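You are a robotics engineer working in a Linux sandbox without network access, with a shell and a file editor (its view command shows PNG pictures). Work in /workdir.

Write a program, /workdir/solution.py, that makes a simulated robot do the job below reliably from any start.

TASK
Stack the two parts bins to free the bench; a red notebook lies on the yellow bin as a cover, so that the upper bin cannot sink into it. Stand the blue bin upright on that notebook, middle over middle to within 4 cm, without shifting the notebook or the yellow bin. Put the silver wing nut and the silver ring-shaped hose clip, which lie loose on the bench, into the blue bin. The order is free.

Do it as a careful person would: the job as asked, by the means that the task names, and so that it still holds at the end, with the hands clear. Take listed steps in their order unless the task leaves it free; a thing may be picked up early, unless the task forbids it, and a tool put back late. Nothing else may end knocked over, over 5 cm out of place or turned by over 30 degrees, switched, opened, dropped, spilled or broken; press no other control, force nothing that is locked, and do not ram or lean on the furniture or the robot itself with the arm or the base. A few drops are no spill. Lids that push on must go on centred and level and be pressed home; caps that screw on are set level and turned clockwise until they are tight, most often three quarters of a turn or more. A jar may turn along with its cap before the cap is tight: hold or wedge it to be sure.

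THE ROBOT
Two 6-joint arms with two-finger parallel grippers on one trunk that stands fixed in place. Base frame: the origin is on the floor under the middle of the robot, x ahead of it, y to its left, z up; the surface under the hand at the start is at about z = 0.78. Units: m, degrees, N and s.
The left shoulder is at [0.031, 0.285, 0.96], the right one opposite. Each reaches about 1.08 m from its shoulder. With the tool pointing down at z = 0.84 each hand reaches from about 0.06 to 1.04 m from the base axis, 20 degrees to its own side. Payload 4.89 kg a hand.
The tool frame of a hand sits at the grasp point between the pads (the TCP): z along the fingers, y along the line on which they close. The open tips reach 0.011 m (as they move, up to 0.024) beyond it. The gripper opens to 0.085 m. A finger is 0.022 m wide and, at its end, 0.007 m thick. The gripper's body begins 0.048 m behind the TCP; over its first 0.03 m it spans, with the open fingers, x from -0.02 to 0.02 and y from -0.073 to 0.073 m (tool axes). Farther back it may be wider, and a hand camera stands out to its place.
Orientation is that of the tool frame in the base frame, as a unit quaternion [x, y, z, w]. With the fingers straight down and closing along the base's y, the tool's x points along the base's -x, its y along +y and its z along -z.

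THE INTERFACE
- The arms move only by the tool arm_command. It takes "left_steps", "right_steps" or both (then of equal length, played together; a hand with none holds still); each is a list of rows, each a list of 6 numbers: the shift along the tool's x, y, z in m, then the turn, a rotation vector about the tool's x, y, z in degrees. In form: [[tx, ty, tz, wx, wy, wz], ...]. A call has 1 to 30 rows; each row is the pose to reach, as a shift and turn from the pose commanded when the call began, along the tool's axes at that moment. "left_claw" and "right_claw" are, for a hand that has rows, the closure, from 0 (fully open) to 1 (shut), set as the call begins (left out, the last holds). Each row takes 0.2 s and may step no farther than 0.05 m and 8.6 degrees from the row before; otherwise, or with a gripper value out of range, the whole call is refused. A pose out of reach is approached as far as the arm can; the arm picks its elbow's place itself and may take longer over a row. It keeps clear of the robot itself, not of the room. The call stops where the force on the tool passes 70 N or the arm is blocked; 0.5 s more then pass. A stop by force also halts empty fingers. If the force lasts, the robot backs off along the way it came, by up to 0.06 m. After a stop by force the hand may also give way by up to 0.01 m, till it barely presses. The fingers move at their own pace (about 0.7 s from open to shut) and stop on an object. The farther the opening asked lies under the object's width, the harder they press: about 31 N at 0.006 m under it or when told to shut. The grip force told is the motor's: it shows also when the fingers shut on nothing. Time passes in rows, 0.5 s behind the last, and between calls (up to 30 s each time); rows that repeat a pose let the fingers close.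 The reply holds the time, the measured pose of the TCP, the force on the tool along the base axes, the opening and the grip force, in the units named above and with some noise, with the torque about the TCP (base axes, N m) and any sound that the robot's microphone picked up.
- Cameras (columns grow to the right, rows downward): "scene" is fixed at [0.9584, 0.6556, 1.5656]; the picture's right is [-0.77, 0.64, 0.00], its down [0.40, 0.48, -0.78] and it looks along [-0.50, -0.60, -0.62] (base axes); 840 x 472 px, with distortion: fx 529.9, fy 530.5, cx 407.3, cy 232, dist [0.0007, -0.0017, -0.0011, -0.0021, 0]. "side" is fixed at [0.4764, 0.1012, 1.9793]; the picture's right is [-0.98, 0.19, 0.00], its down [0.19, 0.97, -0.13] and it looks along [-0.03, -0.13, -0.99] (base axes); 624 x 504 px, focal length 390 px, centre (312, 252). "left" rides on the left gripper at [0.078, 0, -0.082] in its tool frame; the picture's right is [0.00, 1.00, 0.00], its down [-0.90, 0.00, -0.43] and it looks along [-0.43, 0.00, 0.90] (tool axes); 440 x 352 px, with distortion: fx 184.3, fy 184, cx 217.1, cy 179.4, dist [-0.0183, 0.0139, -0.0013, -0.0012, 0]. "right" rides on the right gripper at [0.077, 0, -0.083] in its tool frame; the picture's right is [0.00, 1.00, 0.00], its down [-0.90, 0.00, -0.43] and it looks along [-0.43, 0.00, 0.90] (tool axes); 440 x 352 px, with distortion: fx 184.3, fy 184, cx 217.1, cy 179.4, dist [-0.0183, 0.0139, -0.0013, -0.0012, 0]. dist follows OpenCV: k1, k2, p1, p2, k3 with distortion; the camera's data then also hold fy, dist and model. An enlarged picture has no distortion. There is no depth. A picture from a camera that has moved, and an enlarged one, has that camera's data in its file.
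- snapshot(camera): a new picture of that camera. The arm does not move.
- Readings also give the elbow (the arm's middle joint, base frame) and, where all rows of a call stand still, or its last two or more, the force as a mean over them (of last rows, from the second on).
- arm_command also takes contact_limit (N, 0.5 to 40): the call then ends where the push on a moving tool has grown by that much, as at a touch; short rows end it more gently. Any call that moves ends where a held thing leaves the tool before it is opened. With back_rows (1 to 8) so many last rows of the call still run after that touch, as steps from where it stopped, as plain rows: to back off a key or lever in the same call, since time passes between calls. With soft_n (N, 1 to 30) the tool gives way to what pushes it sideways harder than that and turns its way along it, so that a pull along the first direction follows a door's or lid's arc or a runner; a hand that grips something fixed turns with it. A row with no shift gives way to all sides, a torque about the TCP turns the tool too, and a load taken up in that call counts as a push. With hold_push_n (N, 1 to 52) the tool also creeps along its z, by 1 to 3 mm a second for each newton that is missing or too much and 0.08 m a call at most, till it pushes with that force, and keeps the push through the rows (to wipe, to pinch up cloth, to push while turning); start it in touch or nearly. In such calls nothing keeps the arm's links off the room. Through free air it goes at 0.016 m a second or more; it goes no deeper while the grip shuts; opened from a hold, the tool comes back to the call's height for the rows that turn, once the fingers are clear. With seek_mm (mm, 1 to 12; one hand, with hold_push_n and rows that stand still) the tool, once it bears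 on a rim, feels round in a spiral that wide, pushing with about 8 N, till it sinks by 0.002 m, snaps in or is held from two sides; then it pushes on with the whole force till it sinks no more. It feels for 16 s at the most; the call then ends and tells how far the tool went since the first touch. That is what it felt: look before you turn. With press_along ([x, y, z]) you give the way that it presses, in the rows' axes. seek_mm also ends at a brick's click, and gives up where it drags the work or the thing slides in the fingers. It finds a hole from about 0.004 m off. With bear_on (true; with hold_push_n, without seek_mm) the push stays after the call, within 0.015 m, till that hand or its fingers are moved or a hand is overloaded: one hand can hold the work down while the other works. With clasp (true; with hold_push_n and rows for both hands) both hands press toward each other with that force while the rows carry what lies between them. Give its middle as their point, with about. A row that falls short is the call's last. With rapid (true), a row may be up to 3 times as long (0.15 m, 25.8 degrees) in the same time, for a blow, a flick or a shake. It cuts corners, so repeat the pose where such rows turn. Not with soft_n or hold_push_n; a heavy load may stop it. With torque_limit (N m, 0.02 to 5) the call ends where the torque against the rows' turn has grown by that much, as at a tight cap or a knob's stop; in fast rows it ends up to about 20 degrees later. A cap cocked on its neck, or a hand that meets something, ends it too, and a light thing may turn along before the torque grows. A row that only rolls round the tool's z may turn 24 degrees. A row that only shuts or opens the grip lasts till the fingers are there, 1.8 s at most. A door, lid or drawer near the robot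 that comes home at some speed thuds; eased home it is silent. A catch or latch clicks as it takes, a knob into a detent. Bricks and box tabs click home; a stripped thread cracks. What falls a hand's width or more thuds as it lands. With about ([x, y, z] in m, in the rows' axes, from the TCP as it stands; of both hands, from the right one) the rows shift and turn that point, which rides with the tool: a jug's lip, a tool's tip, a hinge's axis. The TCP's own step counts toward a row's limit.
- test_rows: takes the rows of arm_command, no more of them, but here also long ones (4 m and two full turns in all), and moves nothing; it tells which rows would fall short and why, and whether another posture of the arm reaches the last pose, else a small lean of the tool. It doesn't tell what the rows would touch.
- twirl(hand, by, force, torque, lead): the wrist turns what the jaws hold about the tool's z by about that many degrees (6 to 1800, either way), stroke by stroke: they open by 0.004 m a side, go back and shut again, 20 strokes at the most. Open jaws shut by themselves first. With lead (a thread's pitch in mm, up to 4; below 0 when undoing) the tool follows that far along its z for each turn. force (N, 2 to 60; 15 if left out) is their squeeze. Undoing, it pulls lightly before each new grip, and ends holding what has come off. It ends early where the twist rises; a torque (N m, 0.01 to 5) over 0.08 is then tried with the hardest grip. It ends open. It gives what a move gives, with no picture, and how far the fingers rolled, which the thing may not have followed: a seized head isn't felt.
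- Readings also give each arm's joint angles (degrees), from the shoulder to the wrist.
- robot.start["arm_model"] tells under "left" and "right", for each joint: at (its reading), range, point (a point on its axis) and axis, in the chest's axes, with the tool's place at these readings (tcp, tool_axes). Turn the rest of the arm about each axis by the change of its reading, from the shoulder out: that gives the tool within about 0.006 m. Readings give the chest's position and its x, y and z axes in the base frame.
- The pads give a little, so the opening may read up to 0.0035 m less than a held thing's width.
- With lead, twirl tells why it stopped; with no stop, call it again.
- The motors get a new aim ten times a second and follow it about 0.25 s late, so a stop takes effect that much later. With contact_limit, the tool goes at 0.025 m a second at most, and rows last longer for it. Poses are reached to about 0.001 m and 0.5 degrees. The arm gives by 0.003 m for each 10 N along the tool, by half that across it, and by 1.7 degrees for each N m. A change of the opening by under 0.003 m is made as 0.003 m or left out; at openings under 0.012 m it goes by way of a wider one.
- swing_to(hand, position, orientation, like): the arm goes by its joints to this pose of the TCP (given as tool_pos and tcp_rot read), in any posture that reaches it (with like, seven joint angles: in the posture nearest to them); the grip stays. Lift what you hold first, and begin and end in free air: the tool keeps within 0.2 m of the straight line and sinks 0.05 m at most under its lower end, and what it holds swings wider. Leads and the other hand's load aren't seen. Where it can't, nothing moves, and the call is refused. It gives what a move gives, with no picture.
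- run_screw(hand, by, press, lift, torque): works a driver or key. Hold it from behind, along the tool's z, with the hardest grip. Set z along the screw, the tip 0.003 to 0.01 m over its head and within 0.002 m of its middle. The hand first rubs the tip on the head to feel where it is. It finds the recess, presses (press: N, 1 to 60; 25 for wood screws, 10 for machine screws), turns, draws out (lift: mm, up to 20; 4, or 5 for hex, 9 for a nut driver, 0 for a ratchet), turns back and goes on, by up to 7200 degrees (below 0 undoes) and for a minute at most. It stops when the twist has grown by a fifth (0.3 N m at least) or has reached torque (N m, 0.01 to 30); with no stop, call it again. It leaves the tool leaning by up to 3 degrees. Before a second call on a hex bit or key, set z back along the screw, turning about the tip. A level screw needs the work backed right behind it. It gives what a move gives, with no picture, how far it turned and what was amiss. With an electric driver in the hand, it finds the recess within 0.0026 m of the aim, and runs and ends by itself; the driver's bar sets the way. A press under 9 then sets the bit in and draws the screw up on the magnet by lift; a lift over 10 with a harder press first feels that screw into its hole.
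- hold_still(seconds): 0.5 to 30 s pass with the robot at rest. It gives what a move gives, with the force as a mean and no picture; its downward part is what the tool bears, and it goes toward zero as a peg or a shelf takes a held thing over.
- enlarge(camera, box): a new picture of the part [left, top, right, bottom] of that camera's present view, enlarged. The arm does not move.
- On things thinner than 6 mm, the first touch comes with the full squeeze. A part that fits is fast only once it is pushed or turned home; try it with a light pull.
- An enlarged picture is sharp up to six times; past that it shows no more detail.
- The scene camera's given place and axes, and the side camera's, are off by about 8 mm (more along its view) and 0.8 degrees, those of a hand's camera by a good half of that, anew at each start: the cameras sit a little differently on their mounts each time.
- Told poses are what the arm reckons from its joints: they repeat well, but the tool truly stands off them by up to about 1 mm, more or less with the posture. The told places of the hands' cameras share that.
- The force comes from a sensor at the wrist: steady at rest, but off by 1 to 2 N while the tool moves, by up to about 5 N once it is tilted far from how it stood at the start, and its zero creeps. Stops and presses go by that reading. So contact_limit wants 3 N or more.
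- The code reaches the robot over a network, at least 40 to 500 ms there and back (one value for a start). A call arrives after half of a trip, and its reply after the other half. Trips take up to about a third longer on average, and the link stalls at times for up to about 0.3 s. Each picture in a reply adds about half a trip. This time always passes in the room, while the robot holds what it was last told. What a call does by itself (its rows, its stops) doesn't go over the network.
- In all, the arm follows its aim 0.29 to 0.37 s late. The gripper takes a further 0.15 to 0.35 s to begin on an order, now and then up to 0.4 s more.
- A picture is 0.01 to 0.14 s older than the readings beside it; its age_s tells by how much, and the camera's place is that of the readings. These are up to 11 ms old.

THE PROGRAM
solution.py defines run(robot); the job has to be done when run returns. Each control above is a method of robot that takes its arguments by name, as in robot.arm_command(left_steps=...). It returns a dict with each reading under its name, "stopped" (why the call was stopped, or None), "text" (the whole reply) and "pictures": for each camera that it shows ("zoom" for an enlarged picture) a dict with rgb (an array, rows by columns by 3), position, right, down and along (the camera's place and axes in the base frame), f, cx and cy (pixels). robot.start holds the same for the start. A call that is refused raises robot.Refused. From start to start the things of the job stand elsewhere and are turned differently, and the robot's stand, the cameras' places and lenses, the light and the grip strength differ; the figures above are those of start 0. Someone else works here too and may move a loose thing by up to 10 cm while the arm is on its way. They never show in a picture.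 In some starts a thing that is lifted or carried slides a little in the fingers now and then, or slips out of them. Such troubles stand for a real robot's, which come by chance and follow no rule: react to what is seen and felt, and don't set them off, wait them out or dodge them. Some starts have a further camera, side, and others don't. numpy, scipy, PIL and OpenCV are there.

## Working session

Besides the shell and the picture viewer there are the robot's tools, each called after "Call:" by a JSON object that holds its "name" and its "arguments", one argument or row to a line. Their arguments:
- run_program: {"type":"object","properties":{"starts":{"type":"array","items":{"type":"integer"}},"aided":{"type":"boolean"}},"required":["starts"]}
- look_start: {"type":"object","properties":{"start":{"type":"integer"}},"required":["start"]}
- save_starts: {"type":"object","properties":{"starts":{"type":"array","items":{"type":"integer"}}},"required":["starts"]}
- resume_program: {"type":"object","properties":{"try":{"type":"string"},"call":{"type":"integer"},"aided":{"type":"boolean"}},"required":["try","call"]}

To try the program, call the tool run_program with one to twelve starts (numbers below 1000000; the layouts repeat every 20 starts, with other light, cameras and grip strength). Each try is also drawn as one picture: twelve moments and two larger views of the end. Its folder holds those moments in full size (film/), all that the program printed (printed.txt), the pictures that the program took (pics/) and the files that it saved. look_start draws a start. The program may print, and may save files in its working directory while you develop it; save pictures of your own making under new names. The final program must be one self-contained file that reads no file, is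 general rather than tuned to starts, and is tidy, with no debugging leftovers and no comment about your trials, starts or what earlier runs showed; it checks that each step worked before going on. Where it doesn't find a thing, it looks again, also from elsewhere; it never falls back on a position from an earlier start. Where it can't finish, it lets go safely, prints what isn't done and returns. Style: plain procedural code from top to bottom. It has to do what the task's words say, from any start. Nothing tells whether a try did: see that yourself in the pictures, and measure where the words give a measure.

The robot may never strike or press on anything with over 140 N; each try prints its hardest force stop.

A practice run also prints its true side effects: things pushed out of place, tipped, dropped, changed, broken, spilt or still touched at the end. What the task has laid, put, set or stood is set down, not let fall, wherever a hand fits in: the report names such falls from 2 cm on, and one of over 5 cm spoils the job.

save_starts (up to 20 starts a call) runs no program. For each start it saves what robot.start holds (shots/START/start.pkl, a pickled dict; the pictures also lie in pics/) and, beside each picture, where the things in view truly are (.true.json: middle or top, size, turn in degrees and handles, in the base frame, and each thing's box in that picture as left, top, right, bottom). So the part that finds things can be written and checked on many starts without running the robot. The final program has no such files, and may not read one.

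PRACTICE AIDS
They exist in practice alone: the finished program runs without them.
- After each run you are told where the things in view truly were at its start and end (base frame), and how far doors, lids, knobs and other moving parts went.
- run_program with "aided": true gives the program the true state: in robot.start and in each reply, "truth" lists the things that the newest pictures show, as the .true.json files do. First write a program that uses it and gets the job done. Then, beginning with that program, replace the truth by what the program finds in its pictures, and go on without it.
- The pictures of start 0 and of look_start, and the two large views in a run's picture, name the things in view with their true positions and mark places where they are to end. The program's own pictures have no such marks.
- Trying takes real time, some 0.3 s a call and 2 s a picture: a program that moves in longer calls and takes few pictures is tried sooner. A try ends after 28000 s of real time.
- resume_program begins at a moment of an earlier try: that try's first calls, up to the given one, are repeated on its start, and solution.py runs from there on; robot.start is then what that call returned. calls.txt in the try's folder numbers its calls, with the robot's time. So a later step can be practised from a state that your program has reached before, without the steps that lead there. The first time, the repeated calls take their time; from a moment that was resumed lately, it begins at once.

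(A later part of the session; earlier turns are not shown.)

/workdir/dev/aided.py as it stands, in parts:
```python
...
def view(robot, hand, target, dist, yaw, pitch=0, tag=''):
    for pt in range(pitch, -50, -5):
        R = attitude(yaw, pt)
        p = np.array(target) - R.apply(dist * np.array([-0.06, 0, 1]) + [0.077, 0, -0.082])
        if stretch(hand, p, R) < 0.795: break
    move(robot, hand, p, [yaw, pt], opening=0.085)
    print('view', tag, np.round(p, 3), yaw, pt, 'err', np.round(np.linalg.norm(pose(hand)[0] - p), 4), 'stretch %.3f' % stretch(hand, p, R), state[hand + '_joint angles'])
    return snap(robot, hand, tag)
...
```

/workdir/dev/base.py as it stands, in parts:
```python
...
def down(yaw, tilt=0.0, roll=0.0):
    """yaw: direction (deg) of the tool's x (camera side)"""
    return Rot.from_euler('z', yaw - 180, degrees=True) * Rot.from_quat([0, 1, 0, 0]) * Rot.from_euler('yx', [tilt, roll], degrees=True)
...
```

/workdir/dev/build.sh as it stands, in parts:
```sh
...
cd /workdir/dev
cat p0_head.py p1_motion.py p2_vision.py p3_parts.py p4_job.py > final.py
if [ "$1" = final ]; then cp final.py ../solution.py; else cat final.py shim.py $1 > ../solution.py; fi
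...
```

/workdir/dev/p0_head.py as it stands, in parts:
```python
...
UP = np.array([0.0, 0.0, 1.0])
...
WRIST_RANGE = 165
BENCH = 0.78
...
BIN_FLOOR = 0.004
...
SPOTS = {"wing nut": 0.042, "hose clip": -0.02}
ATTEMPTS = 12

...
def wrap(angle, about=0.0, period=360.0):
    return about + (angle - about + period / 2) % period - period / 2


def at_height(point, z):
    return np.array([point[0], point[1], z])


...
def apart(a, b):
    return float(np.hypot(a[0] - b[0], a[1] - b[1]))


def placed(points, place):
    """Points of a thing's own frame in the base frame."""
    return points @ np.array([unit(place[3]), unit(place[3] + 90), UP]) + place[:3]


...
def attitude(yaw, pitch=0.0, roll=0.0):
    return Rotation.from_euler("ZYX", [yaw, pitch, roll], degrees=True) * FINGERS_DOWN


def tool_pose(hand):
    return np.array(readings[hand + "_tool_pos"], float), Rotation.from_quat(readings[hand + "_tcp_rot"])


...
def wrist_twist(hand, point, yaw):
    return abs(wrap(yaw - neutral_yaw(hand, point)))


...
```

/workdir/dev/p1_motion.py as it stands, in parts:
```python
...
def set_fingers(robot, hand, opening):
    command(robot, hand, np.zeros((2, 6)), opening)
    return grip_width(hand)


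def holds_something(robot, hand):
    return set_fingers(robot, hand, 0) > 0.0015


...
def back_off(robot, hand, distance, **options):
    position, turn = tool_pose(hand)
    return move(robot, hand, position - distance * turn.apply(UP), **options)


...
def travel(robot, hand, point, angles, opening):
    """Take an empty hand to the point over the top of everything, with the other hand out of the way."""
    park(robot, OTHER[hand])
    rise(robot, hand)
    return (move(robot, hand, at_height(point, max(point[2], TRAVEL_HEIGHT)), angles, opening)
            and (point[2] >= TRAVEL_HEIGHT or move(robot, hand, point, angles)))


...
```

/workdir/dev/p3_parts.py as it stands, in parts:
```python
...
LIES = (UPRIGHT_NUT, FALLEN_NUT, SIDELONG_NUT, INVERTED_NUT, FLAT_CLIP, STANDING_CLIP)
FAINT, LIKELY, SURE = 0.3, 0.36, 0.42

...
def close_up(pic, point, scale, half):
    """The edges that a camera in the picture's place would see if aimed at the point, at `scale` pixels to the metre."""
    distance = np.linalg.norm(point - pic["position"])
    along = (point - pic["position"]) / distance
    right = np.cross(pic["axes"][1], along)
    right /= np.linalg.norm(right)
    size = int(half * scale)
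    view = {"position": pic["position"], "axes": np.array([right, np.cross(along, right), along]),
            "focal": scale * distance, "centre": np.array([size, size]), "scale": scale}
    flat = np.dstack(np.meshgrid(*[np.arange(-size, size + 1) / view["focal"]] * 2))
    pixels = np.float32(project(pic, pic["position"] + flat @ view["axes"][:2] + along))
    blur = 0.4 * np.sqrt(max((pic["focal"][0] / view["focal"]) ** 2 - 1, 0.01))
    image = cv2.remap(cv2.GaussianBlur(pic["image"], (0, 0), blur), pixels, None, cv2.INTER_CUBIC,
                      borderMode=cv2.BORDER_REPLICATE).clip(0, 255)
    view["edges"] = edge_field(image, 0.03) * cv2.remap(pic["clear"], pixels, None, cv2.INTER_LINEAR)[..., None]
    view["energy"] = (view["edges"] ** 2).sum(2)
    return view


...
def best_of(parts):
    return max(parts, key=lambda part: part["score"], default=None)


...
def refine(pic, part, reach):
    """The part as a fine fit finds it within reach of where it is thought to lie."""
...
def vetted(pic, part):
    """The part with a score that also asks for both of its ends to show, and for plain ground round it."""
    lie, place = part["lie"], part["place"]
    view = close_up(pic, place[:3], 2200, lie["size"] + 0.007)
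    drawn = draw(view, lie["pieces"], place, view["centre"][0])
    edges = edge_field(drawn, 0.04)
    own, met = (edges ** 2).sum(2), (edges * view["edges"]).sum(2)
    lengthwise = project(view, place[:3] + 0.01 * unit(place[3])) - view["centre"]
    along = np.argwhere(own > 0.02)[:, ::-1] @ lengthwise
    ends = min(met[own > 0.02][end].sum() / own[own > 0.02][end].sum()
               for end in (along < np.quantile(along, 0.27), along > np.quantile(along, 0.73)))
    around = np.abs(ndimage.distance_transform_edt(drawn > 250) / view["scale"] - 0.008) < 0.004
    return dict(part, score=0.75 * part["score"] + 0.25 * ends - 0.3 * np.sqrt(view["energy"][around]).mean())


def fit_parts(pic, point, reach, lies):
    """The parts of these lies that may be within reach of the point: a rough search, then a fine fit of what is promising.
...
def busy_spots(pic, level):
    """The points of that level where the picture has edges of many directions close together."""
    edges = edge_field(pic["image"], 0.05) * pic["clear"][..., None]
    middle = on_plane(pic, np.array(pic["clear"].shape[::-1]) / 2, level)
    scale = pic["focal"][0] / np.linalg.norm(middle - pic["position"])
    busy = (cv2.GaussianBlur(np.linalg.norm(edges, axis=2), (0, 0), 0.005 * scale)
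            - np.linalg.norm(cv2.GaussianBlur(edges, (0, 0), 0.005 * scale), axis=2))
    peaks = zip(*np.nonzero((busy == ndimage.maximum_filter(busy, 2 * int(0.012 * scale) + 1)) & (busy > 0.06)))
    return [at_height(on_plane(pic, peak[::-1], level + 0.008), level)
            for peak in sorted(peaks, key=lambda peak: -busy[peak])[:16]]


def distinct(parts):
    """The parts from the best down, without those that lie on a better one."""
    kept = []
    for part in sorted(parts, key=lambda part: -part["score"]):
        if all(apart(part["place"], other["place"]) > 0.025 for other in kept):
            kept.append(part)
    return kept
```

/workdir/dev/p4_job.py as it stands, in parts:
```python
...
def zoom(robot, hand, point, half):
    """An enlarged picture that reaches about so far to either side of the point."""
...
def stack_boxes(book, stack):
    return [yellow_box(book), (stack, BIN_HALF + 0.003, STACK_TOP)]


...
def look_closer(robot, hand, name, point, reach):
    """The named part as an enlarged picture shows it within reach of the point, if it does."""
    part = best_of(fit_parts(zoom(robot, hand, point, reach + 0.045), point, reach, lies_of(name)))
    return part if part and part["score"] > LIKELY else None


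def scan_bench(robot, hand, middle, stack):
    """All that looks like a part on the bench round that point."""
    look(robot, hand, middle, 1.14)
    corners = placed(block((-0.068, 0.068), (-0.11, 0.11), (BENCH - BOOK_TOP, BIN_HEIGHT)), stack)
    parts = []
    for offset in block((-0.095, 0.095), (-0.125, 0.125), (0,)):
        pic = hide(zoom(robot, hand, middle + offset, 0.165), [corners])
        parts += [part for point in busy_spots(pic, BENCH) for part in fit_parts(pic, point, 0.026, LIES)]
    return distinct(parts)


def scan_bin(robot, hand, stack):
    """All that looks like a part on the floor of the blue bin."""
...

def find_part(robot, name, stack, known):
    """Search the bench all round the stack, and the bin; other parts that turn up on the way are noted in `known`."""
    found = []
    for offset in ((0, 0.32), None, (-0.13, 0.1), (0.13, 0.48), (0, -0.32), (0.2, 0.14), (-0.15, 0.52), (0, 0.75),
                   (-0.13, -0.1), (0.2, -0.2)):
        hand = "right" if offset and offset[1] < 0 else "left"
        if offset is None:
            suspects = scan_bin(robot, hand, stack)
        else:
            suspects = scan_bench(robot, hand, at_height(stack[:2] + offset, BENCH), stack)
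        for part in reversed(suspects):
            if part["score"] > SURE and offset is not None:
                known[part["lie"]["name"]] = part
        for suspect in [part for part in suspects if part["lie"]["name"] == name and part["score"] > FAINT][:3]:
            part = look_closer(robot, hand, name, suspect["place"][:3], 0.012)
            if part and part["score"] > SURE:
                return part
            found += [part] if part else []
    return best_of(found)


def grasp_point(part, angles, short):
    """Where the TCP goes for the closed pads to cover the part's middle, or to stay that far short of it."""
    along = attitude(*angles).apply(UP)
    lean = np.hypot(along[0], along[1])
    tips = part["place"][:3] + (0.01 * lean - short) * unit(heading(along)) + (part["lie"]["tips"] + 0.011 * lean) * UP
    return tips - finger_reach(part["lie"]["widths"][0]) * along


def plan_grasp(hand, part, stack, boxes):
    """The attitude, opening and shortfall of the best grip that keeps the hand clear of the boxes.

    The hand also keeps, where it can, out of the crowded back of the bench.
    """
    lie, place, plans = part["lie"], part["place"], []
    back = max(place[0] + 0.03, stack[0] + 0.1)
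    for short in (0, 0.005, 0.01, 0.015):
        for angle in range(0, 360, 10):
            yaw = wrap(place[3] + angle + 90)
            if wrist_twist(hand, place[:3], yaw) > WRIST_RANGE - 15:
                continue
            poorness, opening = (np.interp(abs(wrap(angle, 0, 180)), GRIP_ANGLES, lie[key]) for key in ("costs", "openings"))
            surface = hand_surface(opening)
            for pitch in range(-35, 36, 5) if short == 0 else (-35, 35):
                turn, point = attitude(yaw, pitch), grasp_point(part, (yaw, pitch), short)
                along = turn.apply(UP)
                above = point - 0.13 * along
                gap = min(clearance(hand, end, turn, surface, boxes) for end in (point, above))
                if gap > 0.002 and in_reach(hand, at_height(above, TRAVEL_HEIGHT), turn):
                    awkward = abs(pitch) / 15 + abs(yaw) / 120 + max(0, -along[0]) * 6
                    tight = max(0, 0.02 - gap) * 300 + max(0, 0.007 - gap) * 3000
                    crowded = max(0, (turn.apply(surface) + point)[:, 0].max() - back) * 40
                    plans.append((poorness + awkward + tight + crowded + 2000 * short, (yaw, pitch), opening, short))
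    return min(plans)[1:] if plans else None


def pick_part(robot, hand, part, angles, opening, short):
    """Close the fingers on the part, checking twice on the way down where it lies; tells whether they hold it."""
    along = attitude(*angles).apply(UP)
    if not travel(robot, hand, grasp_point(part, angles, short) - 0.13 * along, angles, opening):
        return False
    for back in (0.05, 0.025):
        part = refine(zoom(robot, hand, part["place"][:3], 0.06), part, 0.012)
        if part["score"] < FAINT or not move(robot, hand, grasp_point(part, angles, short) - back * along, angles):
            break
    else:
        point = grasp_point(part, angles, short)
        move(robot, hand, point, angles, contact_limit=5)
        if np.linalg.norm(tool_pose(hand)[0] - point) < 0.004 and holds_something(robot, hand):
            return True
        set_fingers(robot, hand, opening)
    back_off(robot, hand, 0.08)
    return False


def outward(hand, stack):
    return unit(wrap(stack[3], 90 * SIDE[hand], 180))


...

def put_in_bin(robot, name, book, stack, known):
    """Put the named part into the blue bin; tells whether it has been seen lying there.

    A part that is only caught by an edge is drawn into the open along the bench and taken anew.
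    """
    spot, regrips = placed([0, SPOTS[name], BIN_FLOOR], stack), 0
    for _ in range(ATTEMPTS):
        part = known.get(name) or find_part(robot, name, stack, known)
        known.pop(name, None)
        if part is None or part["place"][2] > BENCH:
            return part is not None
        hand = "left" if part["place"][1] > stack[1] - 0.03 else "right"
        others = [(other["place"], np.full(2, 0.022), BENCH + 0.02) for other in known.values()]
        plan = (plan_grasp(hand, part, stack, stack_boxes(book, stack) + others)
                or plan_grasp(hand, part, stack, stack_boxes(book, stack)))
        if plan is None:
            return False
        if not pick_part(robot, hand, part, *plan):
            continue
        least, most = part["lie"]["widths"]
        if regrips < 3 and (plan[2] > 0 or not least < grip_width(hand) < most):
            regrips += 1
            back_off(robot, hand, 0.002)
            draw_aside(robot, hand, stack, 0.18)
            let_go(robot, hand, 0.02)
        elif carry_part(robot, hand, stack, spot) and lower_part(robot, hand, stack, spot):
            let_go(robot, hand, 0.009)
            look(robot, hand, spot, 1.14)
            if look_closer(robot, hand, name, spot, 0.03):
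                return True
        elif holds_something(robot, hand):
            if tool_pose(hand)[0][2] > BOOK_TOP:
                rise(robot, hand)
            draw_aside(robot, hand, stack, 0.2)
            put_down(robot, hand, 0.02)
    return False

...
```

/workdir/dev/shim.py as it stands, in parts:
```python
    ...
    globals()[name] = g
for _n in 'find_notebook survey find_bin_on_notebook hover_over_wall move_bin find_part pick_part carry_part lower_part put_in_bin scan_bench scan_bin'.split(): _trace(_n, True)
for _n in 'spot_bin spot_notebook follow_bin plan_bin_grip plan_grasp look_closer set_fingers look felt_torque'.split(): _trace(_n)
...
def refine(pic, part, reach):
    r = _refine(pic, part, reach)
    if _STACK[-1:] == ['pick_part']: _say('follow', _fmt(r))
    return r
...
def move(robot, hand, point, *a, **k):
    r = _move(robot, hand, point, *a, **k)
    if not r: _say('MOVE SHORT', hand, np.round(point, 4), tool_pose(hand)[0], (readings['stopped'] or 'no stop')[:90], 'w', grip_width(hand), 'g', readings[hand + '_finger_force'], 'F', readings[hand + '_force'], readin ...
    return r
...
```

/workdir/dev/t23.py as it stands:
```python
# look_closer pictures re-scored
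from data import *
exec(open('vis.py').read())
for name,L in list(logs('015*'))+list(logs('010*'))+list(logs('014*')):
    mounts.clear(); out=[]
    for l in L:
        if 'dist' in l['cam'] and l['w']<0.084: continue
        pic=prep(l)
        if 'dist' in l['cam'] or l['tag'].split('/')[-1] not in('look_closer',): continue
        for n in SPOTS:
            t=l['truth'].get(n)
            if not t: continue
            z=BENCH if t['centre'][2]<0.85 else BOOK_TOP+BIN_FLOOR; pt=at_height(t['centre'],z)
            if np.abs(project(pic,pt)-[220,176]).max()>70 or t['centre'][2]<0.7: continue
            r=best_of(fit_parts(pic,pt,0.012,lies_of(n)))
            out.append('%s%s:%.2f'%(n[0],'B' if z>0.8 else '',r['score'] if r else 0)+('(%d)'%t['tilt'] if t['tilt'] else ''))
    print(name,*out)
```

```bash
cd /workdir/dev && python3 - <<'EOF'
s=open('p3_parts.py').read()
s=s.replace('''    view["energy"] = (view["edges"] ** 2).sum(2)
''','''    view["energy"] = (view["edges"] ** 2).sum(2)
    view["colour"] = np.ptp(image, axis=2) / (image.max(2) + 10)
''')
s=s.replace('''    """The part with a score that also asks for both of its ends to show, and for plain ground round it."""''','''    """The part with a score that also asks for both of its ends to show, for plain ground round it, and for no colour."""''')
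s=s.replace('''    return dict(part, score=0.75 * part["score"] + 0.25 * ends - 0.3 * np.sqrt(view["energy"][around]).mean())
''','''    clutter = np.sqrt(view["energy"][around]).mean() - np.linalg.norm(view["edges"][around].mean(0))
    colour = view["colour"][drawn < 200].mean() - view["colour"][around].mean()
    return dict(part, score=0.8 * part["score"] + 0.2 * ends - 0.3 * clutter - max(0, colour - 0.15))
''')
s=s.replace('''    peaks = zip(*np.nonzero((busy == ndimage.maximum_filter(busy, 2 * int(0.012 * scale) + 1)) & (busy > 0.06)))
''','''    inner = ndimage.minimum_filter(np.ones(busy.shape), 2 * int(0.02 * scale) + 1, mode="constant")
    peaks = zip(*np.nonzero((busy == ndimage.maximum_filter(busy, 2 * int(0.012 * scale) + 1)) & (inner * busy > 0.06)))
''')
s=s.replace('if all(apart(part["place"], other["place"]) > 0.025 for other in kept):','if all(apart(part["place"], other["place"]) > 0.03 for other in kept):')
s=s.replace('FAINT, LIKELY, SURE = 0.3, 0.36, 0.42','FAINT, LIKELY, SURE = 0.3, 0.37, 0.43')
open('p3_parts.py','w').write(s)

s=open('p1_motion.py').read()
s=s.replace('''    """Take an empty hand to the point over the top of everything, with the other hand out of the way."""''','''    """Take an empty hand to the point over the top of everything, with the other hand out of the way; it feels its way down."""''')
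s=s.replace('''or move(robot, hand, point, angles)))''','''or move(robot, hand, point, angles, contact_limit=6)))''')
open('p1_motion.py','w').write(s)

s=open('p4_job.py').read()
s=s.replace('''    """All that looks like a part on the bench round that point."""''','''    """All that looks like a part round that point, on the open strip of the bench that the stack stands on."""''')
s=s.replace('''        parts += [part for point in busy_spots(pic, BENCH) for part in fit_parts(pic, point, 0.026, LIES)]
    return distinct(parts)''','''        parts += [part for point in busy_spots(pic, BENCH) if abs(point[0] - stack[0]) < 0.21
                  for part in fit_parts(pic, point, 0.026, LIES)]
    return distinct(parts)''')
old=s[s.index('def find_part'):s.index('def grasp_point')]
new='''def find_part(robot, name, stack, known):
    """Search the bench all round the stack, and the bin; other parts that turn up on the way are noted in `known`."""
    doubtful = []
    for offset in ((0, 0.32), None, (-0.12, 0.12), (0.12, 0.48), (0.15, 0.15), (-0.12, 0.52), (0, -0.32), (-0.1, -0.1),
                   (0, 0.75)):
        hand = "right" if offset and offset[1] < 0 else "left"
        if offset is None:
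            suspects = scan_bin(robot, hand, stack)
        else:
            suspects = scan_bench(robot, hand, at_height(stack[:2] + offset, BENCH), stack)
            known.update((part["lie"]["name"], part) for part in reversed(suspects) if part["score"] > SURE)
        for suspect in [part for part in suspects if part["lie"]["name"] == name and part["score"] > FAINT][:3]:
            part = look_closer(robot, hand, name, suspect["place"][:3], 0.012)
            if part and (part["score"] > SURE or offset is None):
                return part
            doubtful += [part] if part else []
    return best_of(doubtful)


'''
s=s.replace(old,new)
s=s.replace('''def plan_grasp(hand, part, stack, boxes):
    """The attitude, opening and shortfall of the best grip that keeps the hand clear of the boxes.
''','''def plan_grasp(hand, part, stack, boxes, bad_yaws):
    """The attitude, opening and shortfall of the best grip that keeps the hand clear of the boxes and off those yaws.
''')
s=s.replace('''            if wrist_twist(hand, place[:3], yaw) > WRIST_RANGE - 15:
''','''            if wrist_twist(hand, place[:3], yaw) > WRIST_RANGE - 15 or any(abs(wrap(yaw - bad)) < 25 for bad in bad_yaws):
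''')
old=s[s.index('def pick_part'):s.index('def outward')]
new='''def track_part(robot, hand, part):
    """The part as the hand sees it from close by, if it still lies there."""
    part = refine(zoom(robot, hand, part["place"][:3], 0.06), part, 0.012)
    return dict(part, near=True) if part["score"] > FAINT else None


def hover_over_part(robot, hand, part, angles, opening, short):
    above = grasp_point(part, angles, short) - 0.13 * attitude(*angles).apply(UP)
    return track_part(robot, hand, part) if travel(robot, hand, above, angles, opening) else None


def pick_part(robot, hand, part, angles, opening, short):
    """Close the fingers on the part, checking once more on the way down where it lies; tells whether they hold it."""
    along = attitude(*angles).apply(UP)
    if move(robot, hand, grasp_point(part, angles, short) - 0.05 * along, angles, contact_limit=6):
        part = track_part(robot, hand, part)
        if part and move(robot, hand, grasp_point(part, angles, short) - 0.025 * along, angles, contact_limit=6):
            point = grasp_point(part, angles, short)
            move(robot, hand, point, angles, contact_limit=5)
            if np.linalg.norm(tool_pose(hand)[0] - point) < 0.004 and holds_something(robot, hand):
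                return True
            set_fingers(robot, hand, opening)
    back_off(robot, hand, 0.08)
    return False


'''
s=s.replace(old,new)
old=s[s.index('def put_in_bin'):s.index('        least, most = part')]
new='''def put_in_bin(robot, name, book, stack, known):
    """Put the named part into the blue bin; tells whether it has been seen lying there.

    A grip that fails is tried from another side.  A part that is only caught by an edge is drawn into the open along
    the bench and taken anew.
    """
    spot, failures, regrips = placed([0, SPOTS[name], BIN_FLOOR], stack), [], 0
    for _ in range(ATTEMPTS):
        part = known.get(name) or find_part(robot, name, stack, known)
        known.pop(name, None)
        if part is None or part["place"][2] > BENCH:
            return part is not None
        bad_yaws = [yaw for place, yaw in failures if apart(place, part["place"]) < 0.01]
        if len(bad_yaws) >= (4 if part["score"] > SURE else 1):
            return False
        hand = "left" if part["place"][1] > stack[1] - 0.03 else "right"
        others = [(other["place"], np.full(2, 0.022), BENCH + 0.02) for other in known.values()]
        plan = (plan_grasp(hand, part, stack, stack_boxes(book, stack) + others, bad_yaws)
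                or plan_grasp(hand, part, stack, stack_boxes(book, stack), bad_yaws))
        if plan is None:
            return False
        seen = hover_over_part(robot, hand, part, *plan)
        if seen and "near" not in part and abs(wrap(seen["place"][3] - part["place"][3], 0, 180)) > 25:
            known[name] = seen
            continue
        if not (seen and pick_part(robot, hand, seen, *plan)):
            failures.append((part["place"], plan[0][0]))
            continue
'''
s=s.replace(old,new)
open('p4_job.py','w').write(s)
s=open('p0_head.py').read()
s=s.replace('ATTEMPTS = 12','ATTEMPTS = 20')
open('p0_head.py','w').write(s)
s=open('shim.py').read()
s=s.replace("find_part pick_part carry_part","find_part hover_over_part pick_part carry_part").replace("if _STACK[-1:] == ['pick_part']:","if _STACK[-1:] in (['pick_part'], ['hover_over_part']):")
open('shim.py','w').write(s)
EOF
./build.sh; sed -i "s/list(logs('015\*'))+list(logs('010\*'))+list(logs('014\*'))/list(logs('019_start[123][1234578]'))+list(logs('014*'))+list(logs('010_start6'))/" t23.py; python3 t23.py
```

```text
1052 final.py
019_start17 w:0.59 w:0.55 w:0.56 w:0.57 wB:0.62 hB:0.74
019_start21 w:0.58 wB:0.63 hB:0.73
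019_start22 w:0.51 w:0.55 w:0.54 h:0.44 wB:0.72 h:0.46 h:0.47 h:0.46 h:0.47 h:0.54 hB:0.69(3)
019_start23 w:0.52 wB:0.57(114) wB:0.41(114) hB:0.72(8)
019_start24 w:0.59 w:0.53 wB:0.61 hB:0.71
019_start25 w:0.49 wB:0.64 hB:0.73
019_start27 w:0.57 w:0.51 w:0.53 w:0.54 w:0.54 wB:0.65 hB:0.74(3)
019_start28 w:0.52 wB:0.67 hB:0.74(3)
014_start13 w:0.53 h:0.72 h:0.71 w:0.53(114) h:0.62(175) h:0.61(3) w:0.42(90) w:0.56(114)
010_start6 w:0.60 w:0.53 w:0.55 w:0.53(114) w:0.54(114) w:0.56(114) w:0.59(90) w:0.59(90) w:0.59(90) h:0.58 w:0.59(90) h:0.59 w:0.58(90) h:0.60 h:0.53 hB:0.76
```

```bash
cd /workdir && ls && ls dev && cat dev/build.sh && cat dev/p0_head.py dev/p1_motion.py
```

```text
dev
pics
runs
shots
solution.py
start0
S.pkl
aided.py
ba.py
base.py
build.sh
c1.pkl
c1.txt
c2.pkl
c2.txt
clipset.pkl
data.py
feat.pkl
final.py
logs.sh
m.png
m2.png
mont.py
nutset.pkl
p0_head.py
p1_motion.py
p2_vision.py
p3_parts.py
p4_job.py
p4_old.py
rect.py
sc0.png
sc1.png
sc2.png
sc3.png
shim.py
sum.sh
summ.py
t1.py
t10.py
t11.py
t12.py
t13.py
t14.py
t15.py
t16.py
t17.py
t18.py
t19.py
t2.py
t20.py
t21.py
t22.py
t23.py
t24.py
t25.py
t26.py
t27.py
t28.py
t29.py
t3.py
t30.py
t4.py
t5.py
t6.py
t7.py
t8.py
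t9.py
vis.py
x_drop.py
x_probe.py
#!/bin/bash
cd /workdir/dev
cat p0_head.py p1_motion.py p2_vision.py p3_parts.py p4_job.py > final.py
if [ "$1" = final ]; then cp final.py ../solution.py; else cat final.py shim.py $1 > ../solution.py; fi
python3 -m py_compile ../solution.py && rm -rf ../__pycache__ && wc -l final.py
"""Stand the blue bin on the notebook that covers the yellow bin, then put the wing nut and the hose clip into it.

Lengths are in m, angles in degrees, positions in the base frame.  The place of a thing is (x, y, z of its foot, yaw).
A hand's attitude is (yaw, pitch): at (0, 0) the fingers point down and the camera is on the robot's side; a negative
pitch leans the wrist toward the camera's side.  Everything is found with the two hand cameras.
"""
import cv2
import numpy as np
from scipy import ndimage
from scipy.optimize import least_squares
from scipy.spatial.transform import Rotation

UP = np.array([0.0, 0.0, 1.0])
FINGERS_DOWN = Rotation.from_quat([0, 1, 0, 0])
SIDE = {"left": 1, "right": -1}
OTHER = {"left": "right", "right": "left"}
ARM_BASE = {hand: np.array([0.06, 0.42 * side, 0.96]) for hand, side in SIDE.items()}
PARKED = {hand: np.array([0.45, 0.45 * side, 1.2]) for hand, side in SIDE.items()}
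CAMERA_PLACE = np.array([0.077, 0.0, -0.082])
OPEN = 0.085
WRIST_RANGE = 165

BENCH = 0.78
BIN_HALF = np.array([0.075, 0.1175])
BIN_HEIGHT = 0.125
BIN_FRONT = 0.065
BIN_FLOOR = 0.004
BOOK_HALF = np.array([0.075, 0.105])
BOOK_TOP = BENCH + BIN_HEIGHT + 0.013
STACK_TOP = BOOK_TOP + BIN_HEIGHT
TRAVEL_HEIGHT = STACK_TOP + 0.055
WALL_OPENING = 0.05
WALL_GRIP = np.array([BIN_HALF[0] - 0.0015, -0.015, BIN_HEIGHT - 0.04])
BIN_SAG = 0.115
SPOTS = {"wing nut": 0.042, "hose clip": -0.02}
ATTEMPTS = 20

readings = {}
mounts = {}


# ---------------------------------------------------------------- geometry

def unit(angle):
    return np.array([np.cos(np.radians(angle)), np.sin(np.radians(angle)), 0.0])


def heading(vector):
    return np.degrees(np.arctan2(vector[1], vector[0]))


def wrap(angle, about=0.0, period=360.0):
    return about + (angle - about + period / 2) % period - period / 2


def at_height(point, z):
    return np.array([point[0], point[1], z])


def on_level(place, z):
    return np.array([place[0], place[1], z, place[3]])


def apart(a, b):
    return float(np.hypot(a[0] - b[0], a[1] - b[1]))


def placed(points, place):
    """Points of a thing's own frame in the base frame."""
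    return points @ np.array([unit(place[3]), unit(place[3] + 90), UP]) + place[:3]


def local(points, place):
    """Points of the base frame in a thing's own frame."""
    return (points - place[:3]) @ np.array([unit(place[3]), unit(place[3] + 90), UP]).T


def disc(radius, z, count=16):
    return np.array([radius * unit(angle) + z * UP for angle in np.arange(count) * 360 / count])


def block(xs, ys, zs):
    return np.array([[x, y, z] for x in xs for y in ys for z in zs])


def gap_to(points, box):
    """Each point's distance from a box that stands on the bench, given as (place, half sizes, top); negative inside."""
    place, half, top = box
    beyond = np.c_[np.abs(local(points, place)[:, :2]) - half, points[:, 2] - top]
    return np.linalg.norm(np.maximum(beyond, 0), axis=1) + np.minimum(beyond.max(1), 0)


# ---------------------------------------------------------------- the arm and the hand

def attitude(yaw, pitch=0.0, roll=0.0):
    return Rotation.from_euler("ZYX", [yaw, pitch, roll], degrees=True) * FINGERS_DOWN


def tool_pose(hand):
    return np.array(readings[hand + "_tool_pos"], float), Rotation.from_quat(readings[hand + "_tcp_rot"])


def grip_width(hand):
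    return readings[hand + "_grip_width"]


def neutral_yaw(hand, point):
    """The yaw in the middle of the wrist's range when the hand is at the point."""
    aside = np.degrees(np.arcsin(0.127 / apart(point, ARM_BASE[hand])))
    return heading(point - ARM_BASE[hand]) + SIDE[hand] * aside


def wrist_twist(hand, point, yaw):
    return abs(wrap(yaw - neutral_yaw(hand, point)))


def wrist_joints(hand, point, turn):
    """The three corners of the wrist, from the hand to the end of the forearm."""
    along = turn.apply(UP)
    first = point - 0.242 * along
    across = unit(neutral_yaw(hand, first) + 90)
    ahead = np.cross(along, across)
    second = first - 0.1 * ahead / np.linalg.norm(ahead)
    return np.array([first, second, second + 0.127 * SIDE[hand] * across])


def in_reach(hand, point, turn):
    return np.linalg.norm(wrist_joints(hand, point, turn)[2] - ARM_BASE[hand]) < 0.797


def finger_reach(opening):
    """How far the finger tips stand beyond the TCP."""
    return 0.024 - 8.7 * (opening / 2 - 0.004) ** 2


def hand_blocks(opening):
    """The gripper as convex blocks in the tool frame: pads, finger links with knuckles, and palm."""
    tip, half = finger_reach(opening), opening / 2
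    knuckle = 0.064 + 0.13 * opening
    outlines = [(0.011, [(half, tip), (half + 0.008, tip), (half + 0.015, tip - 0.015), (half + 0.015, tip - 0.038),
                         (half, tip - 0.038)]),
                (0.018, [(half + 0.004, tip - 0.035), (half + 0.033, tip - 0.035), (knuckle, -0.055), (knuckle, -0.09),
                         (0.008, -0.07), (0.008, -0.052)]),
                (0.036, [(0.0, -0.066), (0.03, -0.066), (0.04, -0.085), (0.0, -0.085)])]
    return [np.array([[x, side * y, z] for x in (-depth, depth) for y, z in outline])
            for depth, outline in outlines for side in (1, -1)]


def hand_surface(opening):
    """Points on the gripper, its camera and the wrist's barrel, in the tool frame."""
    camera = block(np.linspace(-0.06, 0.103, 7), (-0.022, 0.022), (-0.07, -0.122))
    return np.vstack(hand_blocks(opening) + [camera] + [disc(0.042, z) for z in (-0.075, -0.13, -0.18, -0.24)])


def clearance(hand, point, turn, surface, boxes):
    """The least gap between the hand or wrist and any of the boxes."""
    points, joints = turn.apply(surface) + point, wrist_joints(hand, point, turn)
    return min(min(gap_to(points, box).min(), gap_to(joints, box).min() - 0.06) for box in boxes)


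# ---------------------------------------------------------------- moving

def command(robot, hand, rows, opening=None, **limits):
    order = {hand + "_steps": [[float(value) for value in row] for row in rows]}
    if opening is not None:
        order[hand + "_claw"] = float(np.clip(1 - opening / OPEN, 0, 1))
    readings.update(robot.arm_command(**order, **limits))
    return readings["stopped"]


def set_fingers(robot, hand, opening):
    command(robot, hand, np.zeros((2, 6)), opening)
    return grip_width(hand)


def holds_something(robot, hand):
    return set_fingers(robot, hand, 0) > 0.0015


def felt_torque(robot, hand):
    """The torque about the line on which the fingers close, with the hand at rest."""
    command(robot, hand, np.zeros((3, 6)))
    return tool_pose(hand)[1].apply([0, 1, 0]) @ readings[hand + "_torque"]


def move(robot, hand, point, angles=None, opening=None, step=0.045, pivot=(0, 0, 0), **limits):
    """Move the tool to the point and attitude, easing in and out; tells whether it got there.

    The pivot, a point of the tool frame, goes in a straight line.
    """
    position, turn = tool_pose(hand)
    first = (turn * FINGERS_DOWN).as_euler("ZYX", degrees=True)
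    first[0] = wrap(first[0], neutral_yaw(hand, position))
    last = first if angles is None else np.array([wrap(angles[0], neutral_yaw(hand, point)), angles[1], 0])
    start, end = position + turn.apply(pivot), point + attitude(*last).apply(pivot)
    swing = np.abs(last - first).sum()
    least = max((np.linalg.norm(end - start) + np.radians(swing) * np.linalg.norm(pivot)) / step, swing / 7.5, 0.1)
    legs = int(np.ceil(least / 20))
    count = int(np.ceil(1.25 * least / legs))
    speeds = np.minimum(np.minimum(np.arange(1, count + 1), np.arange(count, 0, -1)), max(1, count / 5))
    for leg in range(legs):
        position, turn = tool_pose(hand)
        rows = []
        for share in (leg + np.cumsum(speeds) / speeds.sum()) / legs:
            aim_turn = attitude(*(first + share * (last - first)))
            aim = start + share * (end - start) - aim_turn.apply(pivot)
            rows.append(np.r_[turn.inv().apply(aim - position), (turn.inv() * aim_turn).as_rotvec(degrees=True)])
        if command(robot, hand, rows, opening, **limits):
            return False
        allowed = 0.004 + 0.03 * np.linalg.norm(aim - position)
        position, turn = tool_pose(hand)
        if np.linalg.norm(aim - position) > allowed or np.degrees((turn.inv() * aim_turn).magnitude()) > 3:
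            return False
    return True


def rise(robot, hand, z=TRAVEL_HEIGHT, **options):
    position = tool_pose(hand)[0]
    return position[2] > z - 0.005 or move(robot, hand, at_height(position, z), **options)


def back_off(robot, hand, distance, **options):
    position, turn = tool_pose(hand)
    return move(robot, hand, position - distance * turn.apply(UP), **options)


def park(robot, hand):
    if np.linalg.norm(tool_pose(hand)[0] - PARKED[hand]) > 0.01:
        rise(robot, hand)
        move(robot, hand, PARKED[hand], (0, 0), OPEN)


def travel(robot, hand, point, angles, opening):
    """Take an empty hand to the point over the top of everything, with the other hand out of the way; it feels its way down."""
    park(robot, OTHER[hand])
    rise(robot, hand)
    return (move(robot, hand, at_height(point, max(point[2], TRAVEL_HEIGHT)), angles, opening)
            and (point[2] >= TRAVEL_HEIGHT or move(robot, hand, point, angles, contact_limit=6)))


def let_go(robot, hand, by):
    """Open the fingers by so much and draw the hand straight up."""
    set_fingers(robot, hand, grip_width(hand) + by)
    rise(robot, hand, step=0.025)


def put_down(robot, hand, by):
    """Lower what the hand holds till it rests on something, and leave it there."""
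    move(robot, hand, at_height(tool_pose(hand)[0], BENCH + 0.015), contact_limit=5)
    let_go(robot, hand, by)
```

```bash
cd /workdir && cat dev/p2_vision.py
```

```text
# ---------------------------------------------------------------- pictures

def project(pic, points):
    seen = (np.asarray(points) - pic["position"]) @ pic["axes"].T
    return seen[..., :2] / np.maximum(seen[..., 2:], 0.005) * pic["focal"] + pic["centre"]


def on_plane(pic, pixels, z):
    flat = (np.asarray(pixels, float) - pic["centre"]) / pic["focal"]
    rays = flat @ pic["axes"][:2] + pic["axes"][2]
    return pic["position"] + rays * (z - pic["position"][2]) / np.minimum(rays[..., 2:], -1e-3)


def sample(field, pixels):
    return ndimage.map_coordinates(field, [pixels[..., 1], pixels[..., 0]], order=1, cval=0.0)


def paint(canvas, pixels, value=1):
    hull = cv2.convexHull(np.clip(np.round(pixels * 16), -1e6, 1e6).astype(np.int32))
    cv2.fillConvexPoly(canvas, hull, value, cv2.LINE_8, 4)


def remounted(pic, change):
    """The same picture with its camera shifted (m) and turned (rad) along its own axes."""
    return dict(pic, position=pic["position"] + change[:3] @ pic["axes"],
                axes=Rotation.from_rotvec(change[3:]).as_matrix() @ pic["axes"])


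def hide(pic, blocks):
    """Mark what these convex blocks cover in the picture as not seen."""
    hidden = np.zeros(pic["clear"].shape, np.uint8)
    for points in blocks:
        paint(hidden, project(pic, points))
    pic["clear"] *= 1 - cv2.dilate(hidden, np.ones((9, 9), np.uint8))
    return pic


def prepare(hand, raw):
    """A hand camera's picture without distortion, with the corrected camera pose and a mask of what the hand leaves clear."""
    image = np.asarray(raw["rgb"], np.float32)
    focal = np.array([raw["f"], raw.get("fy", raw["f"])], float)
    centre = np.array([raw["cx"], raw["cy"]], float) - 0.5
    if "dist" in raw:
        matrix = np.array([[focal[0], 0, centre[0]], [0, focal[1], centre[1]], [0, 0, 1]])
        maps = cv2.initUndistortRectifyMap(matrix, np.array(raw["dist"], float), None, matrix, image.shape[1::-1],
                                           cv2.CV_32FC1)
        image = cv2.remap(image, *maps, cv2.INTER_CUBIC, borderMode=cv2.BORDER_REPLICATE).clip(0, 255)
    pic = {"image": image, "focal": focal, "centre": centre, "clear": np.ones(image.shape[:2], np.float32),
           "position": np.array(raw["position"], float), "axes": np.array([raw["right"], raw["down"], raw["along"]], float)}
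    mount = mounts.setdefault(hand, {"change": np.zeros(6), "views": []})
    position, turn = tool_pose(hand)
    if "dist" in raw and grip_width(hand) > OPEN - 0.001:
        mount["views"].append(dict(pic, position=turn.inv().apply(pic["position"] - position),
                                   axes=turn.inv().apply(pic["axes"])))
        mount["change"] = calibrate(mount["views"][-8:])
    return hide(remounted(pic, mount["change"]), [turn.apply(points) + position for points in hand_blocks(grip_width(hand))])


def nearest_fall(field, pixels, normals, reach):
    """Along each normal, the place where the field falls most steeply, and the size of that fall."""
    steps = np.arange(-reach - 1.5, reach + 1.6, 0.5)
    profile = sample(field, pixels[:, None] + steps[None, :, None] * normals[:, None])
    fall = profile[:, :-4] - profile[:, 4:]
    rows, best = np.arange(len(fall)), fall[:, 1:-1].argmax(1) + 1
    before, peak, after = fall[rows, best - 1], fall[rows, best], fall[rows, best + 1]
    offset = steps[best + 2] + np.clip(0.25 * (after - before) / np.maximum(2 * peak - before - after, 1e-6), -0.5, 0.5)
    return pixels + offset[:, None] * normals, peak


def edge_points(start, end, count):
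    return start + np.linspace(0.06, 0.94, count)[:, None] * (np.asarray(end) - start)


def calibrate(views):
    """How a hand camera truly sits on its mount, from where it sees the edges of the open finger pads."""
    view = dict(views[0], position=np.mean([v["position"] for v in views], 0), axes=np.mean([v["axes"] for v in views], 0))
    dark = -np.log(np.mean([v["image"].mean(2) / v["image"].mean() for v in views], 0) + 0.2)
    points, normals = [], []
    for side in (1, -1):
        y, tip = side * OPEN / 2, finger_reach(OPEN)
        for end in ([0.011, y, tip], [-0.011, y, tip - 0.034]):
            line = edge_points(np.array([-0.011, y, tip]), end, 20)
            along = project(view, line[-1]) - project(view, line[0])
            normal = np.array([along[1], -along[0]]) / np.linalg.norm(along)
            points.append(line)
            normals.append(np.tile(-side * np.sign(normal[0]) * normal, (len(line), 1)))
    points, normals = np.vstack(points), np.vstack(normals)
    shifts = np.mgrid[-12:13, -12:13, -12:13].reshape(3, -1).T * 0.0012
    pixels = project(view, points[::3] - (shifts @ view["axes"])[:, None])
    falls = sample(dark, pixels - 1.5 * normals[::3]) - sample(dark, pixels + 1.5 * normals[::3])
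    change = np.r_[shifts[np.sqrt(falls.clip(0, 1)).mean(1).argmax()], 0, 0, 0]
    spread = np.array([0.005] * 3 + [0.005] * 3)
    for reach in (3, 2, 2):
        found, fall = nearest_fall(dark, project(remounted(view, change), points), normals, reach)
        weight = np.clip(fall / 0.2, 0, 1)
        change = least_squares(lambda c: np.r_[weight * ((project(remounted(view, c), points) - found) * normals).sum(1),
                                               1.5 * c / spread], change, loss="soft_l1", x_scale=spread).x
    return change


# ---------------------------------------------------------------- finding the notebook and the blue bin

def blueness(image):
    red, _, blue = cv2.split(image)
    return (blue - red) / (blue + red + 10)


def redness(image):
    red, green, blue = cv2.split(image)
    return (red - green - np.abs(green - blue)) / (red + green + 10)


def bin_faces():
    (x, y), top, post = BIN_HALF, BIN_HEIGHT, BIN_HALF[0] - 0.01
    walls = [(-x, -y, -x, y, top), (x, -y, x, y, top), (-x, y, x, y, top),
             (-x, -y, x, -y, BIN_FRONT), (-x, -y, -post, -y, top), (post, -y, x, -y, top)]
    return [np.array([[ax, ay, 0], [bx, by, 0], [bx, by, z], [ax, ay, z]]) for ax, ay, bx, by, z in walls] + [flat_face(BIN_HALF)]


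def flat_face(half):
    return np.array([[-1, -1, 0], [1, -1, 0], [1, 1, 0], [-1, 1, 0]]) * np.r_[half, 0]


def outline(pic, faces, place):
    """The model's points that lie on its visible silhouette, their outward normals, and the silhouette itself."""
    covered = np.zeros(pic["clear"].shape, np.float32)
    points, normals = [], []
    for face in faces:
        corners = project(pic, placed(face, place))
        paint(covered, corners)
        for k in range(len(face)):
            line = edge_points(face[k - 1], face[k], int(np.linalg.norm(face[k] - face[k - 1]) / 0.005) + 1)
            along = corners[k] - corners[k - 1]
            normal = np.array([along[1], -along[0]]) / (np.linalg.norm(along) + 1e-9)
            points += [line, line]
            normals += [np.tile(normal, (len(line), 1)), np.tile(-normal, (len(line), 1))]
    points, normals = np.vstack(points), np.vstack(normals)
    pixels = project(pic, placed(points, place))
    keep = (sample(covered, pixels + 1.5 * normals) < 0.3) & (sample(covered, pixels - 2 * normals) > 0.7)
    for step in (-4, 4):
        keep &= sample(pic["clear"], pixels + step * normals) > 0.99
    return points[keep], normals[keep], covered * pic["clear"]


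def fit_outline(pic, field, faces, place):
    """Shift and turn a model on its level till its silhouette meets the edges of a colour field.

    Gives the place and a score: the share of the silhouette's edge that is met, less the share of its area that lacks
    the colour.  Blur moves a colour's edge inward, so that inset (pixels) is fitted along.
    """
    inset = 0.0
    for reach in (12, 8, 5, 3, 2):
        points, normals, covered = outline(pic, faces, place)
        if len(points) < 25:
            return place, 0.0
        expected = project(pic, placed(points, place)) - inset * normals
        found, fall = nearest_fall(field.clip(-0.1, 0.4), expected, normals, reach)
        weight = np.clip(fall / 0.08, 0, 1)

        def stepped(step):
            return place + [step[0] / 1000, step[1] / 1000, 0, step[2]]

        def misses(step):
            return ((project(pic, placed(points, stepped(step))) - found) * normals).sum(1) - step[3]

        step = least_squares(lambda s: np.r_[weight * misses(s), 0.05 * s[:3]], np.zeros(4), loss="cauchy",
                             f_scale=reach / 3, bounds=([-np.inf] * 3 + [-1], [np.inf] * 3 + [3])).x
        met = np.mean((np.abs(misses(step)) < 2) & (weight > 0.4))
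        place, inset = stepped(step), step[3]
    return place, met - (covered * (field < 0.08)).sum() / covered.sum()


def rectangle_guesses(pic, field, half, z):
    """Where a level rectangle of the field's colour may lie at height z, as (x, y, yaw)."""
    cell = 0.008
    xs, ys = np.mgrid[0.15:1.1:cell, -0.95:0.95:cell]
    pixels = project(pic, np.dstack([xs, ys, np.full(xs.shape, z)]))
    votes = np.float32(sample(pic["clear"], pixels) * np.clip((sample(field, pixels) - 0.12) / 0.06, -1, 1))
    offsets = np.dstack([*np.mgrid[-22:23, -22:23] * cell, np.zeros((45, 45))])
    yaws, scores = np.arange(0, 180, 6), []
    for yaw in yaws:
        beyond = (np.abs(local(offsets, np.array([0, 0, 0, yaw]))[..., :2]) - half).max(2)
        inside, around = beyond < 0, (beyond > 0) & (beyond < 0.03)
        scores.append(cv2.filter2D(votes, -1, np.float32(inside / inside.sum() - 0.5 * around / around.sum())))
    best, turn = np.max(scores, 0), np.argmax(scores, 0)
    peaks = zip(*np.nonzero((best == ndimage.maximum_filter(best, 7)) & (best > 0.3)))
    return [(xs[peak], ys[peak], yaws[turn[peak]]) for peak in sorted(peaks, key=lambda peak: -best[peak])[:4]]


def best_fit(pic, field, faces, guesses):
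    """The place that fits best, starting from each guess; between equal fits the earlier guess wins."""
    best, least = None, 0.55
    for guess in guesses:
        place, score = fit_outline(pic, field, faces, np.array(guess, float))
        if score > least:
            best, least = place, score + 0.03
    return best


def spot_notebook(pic):
    """The notebook: its red cover, and the spiral that sticks out along the more ragged of the two long edges."""
    field = redness(pic["image"])
    guesses = [(x, y, BOOK_TOP, yaw) for x, y, yaw in rectangle_guesses(pic, field, BOOK_HALF, BOOK_TOP)]
    cover = best_fit(pic, field, [flat_face(BOOK_HALF)], guesses)
    if cover is None:
        return None
    strip = block(np.linspace(0.069, 0.077, 5), np.linspace(-0.09, 0.09, 61), (0,))
    side = max((1, -1), key=lambda side: np.abs(np.diff(
        sample(pic["image"][..., 1], project(pic, placed(side * strip, cover))).reshape(5, -1))).mean())
    return np.r_[placed([side * 0.004, 0, 0], cover), cover[3]]


def spot_bin(pic, level=BENCH, hints=()):
    """The blue bin standing at that level; its open front is on the side of its own -y."""
    field = blueness(pic["image"])
    guesses = [(x, y, level, yaw + turn) for x, y, yaw in rectangle_guesses(pic, field, BIN_HALF, level + 0.1)
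               for turn in (0, 180)]
    return best_fit(pic, field, bin_faces(), [*hints, *guesses])


def follow_bin(pic, place, slides=(0,)):
    """The blue bin, if it stands close to that place or has slid from it by about so much along its length."""
    guesses = [np.r_[placed([0, slide, 0], place), place[3]] for slide in slides]
    return best_fit(pic, blueness(pic["image"]), bin_faces(), guesses)
```

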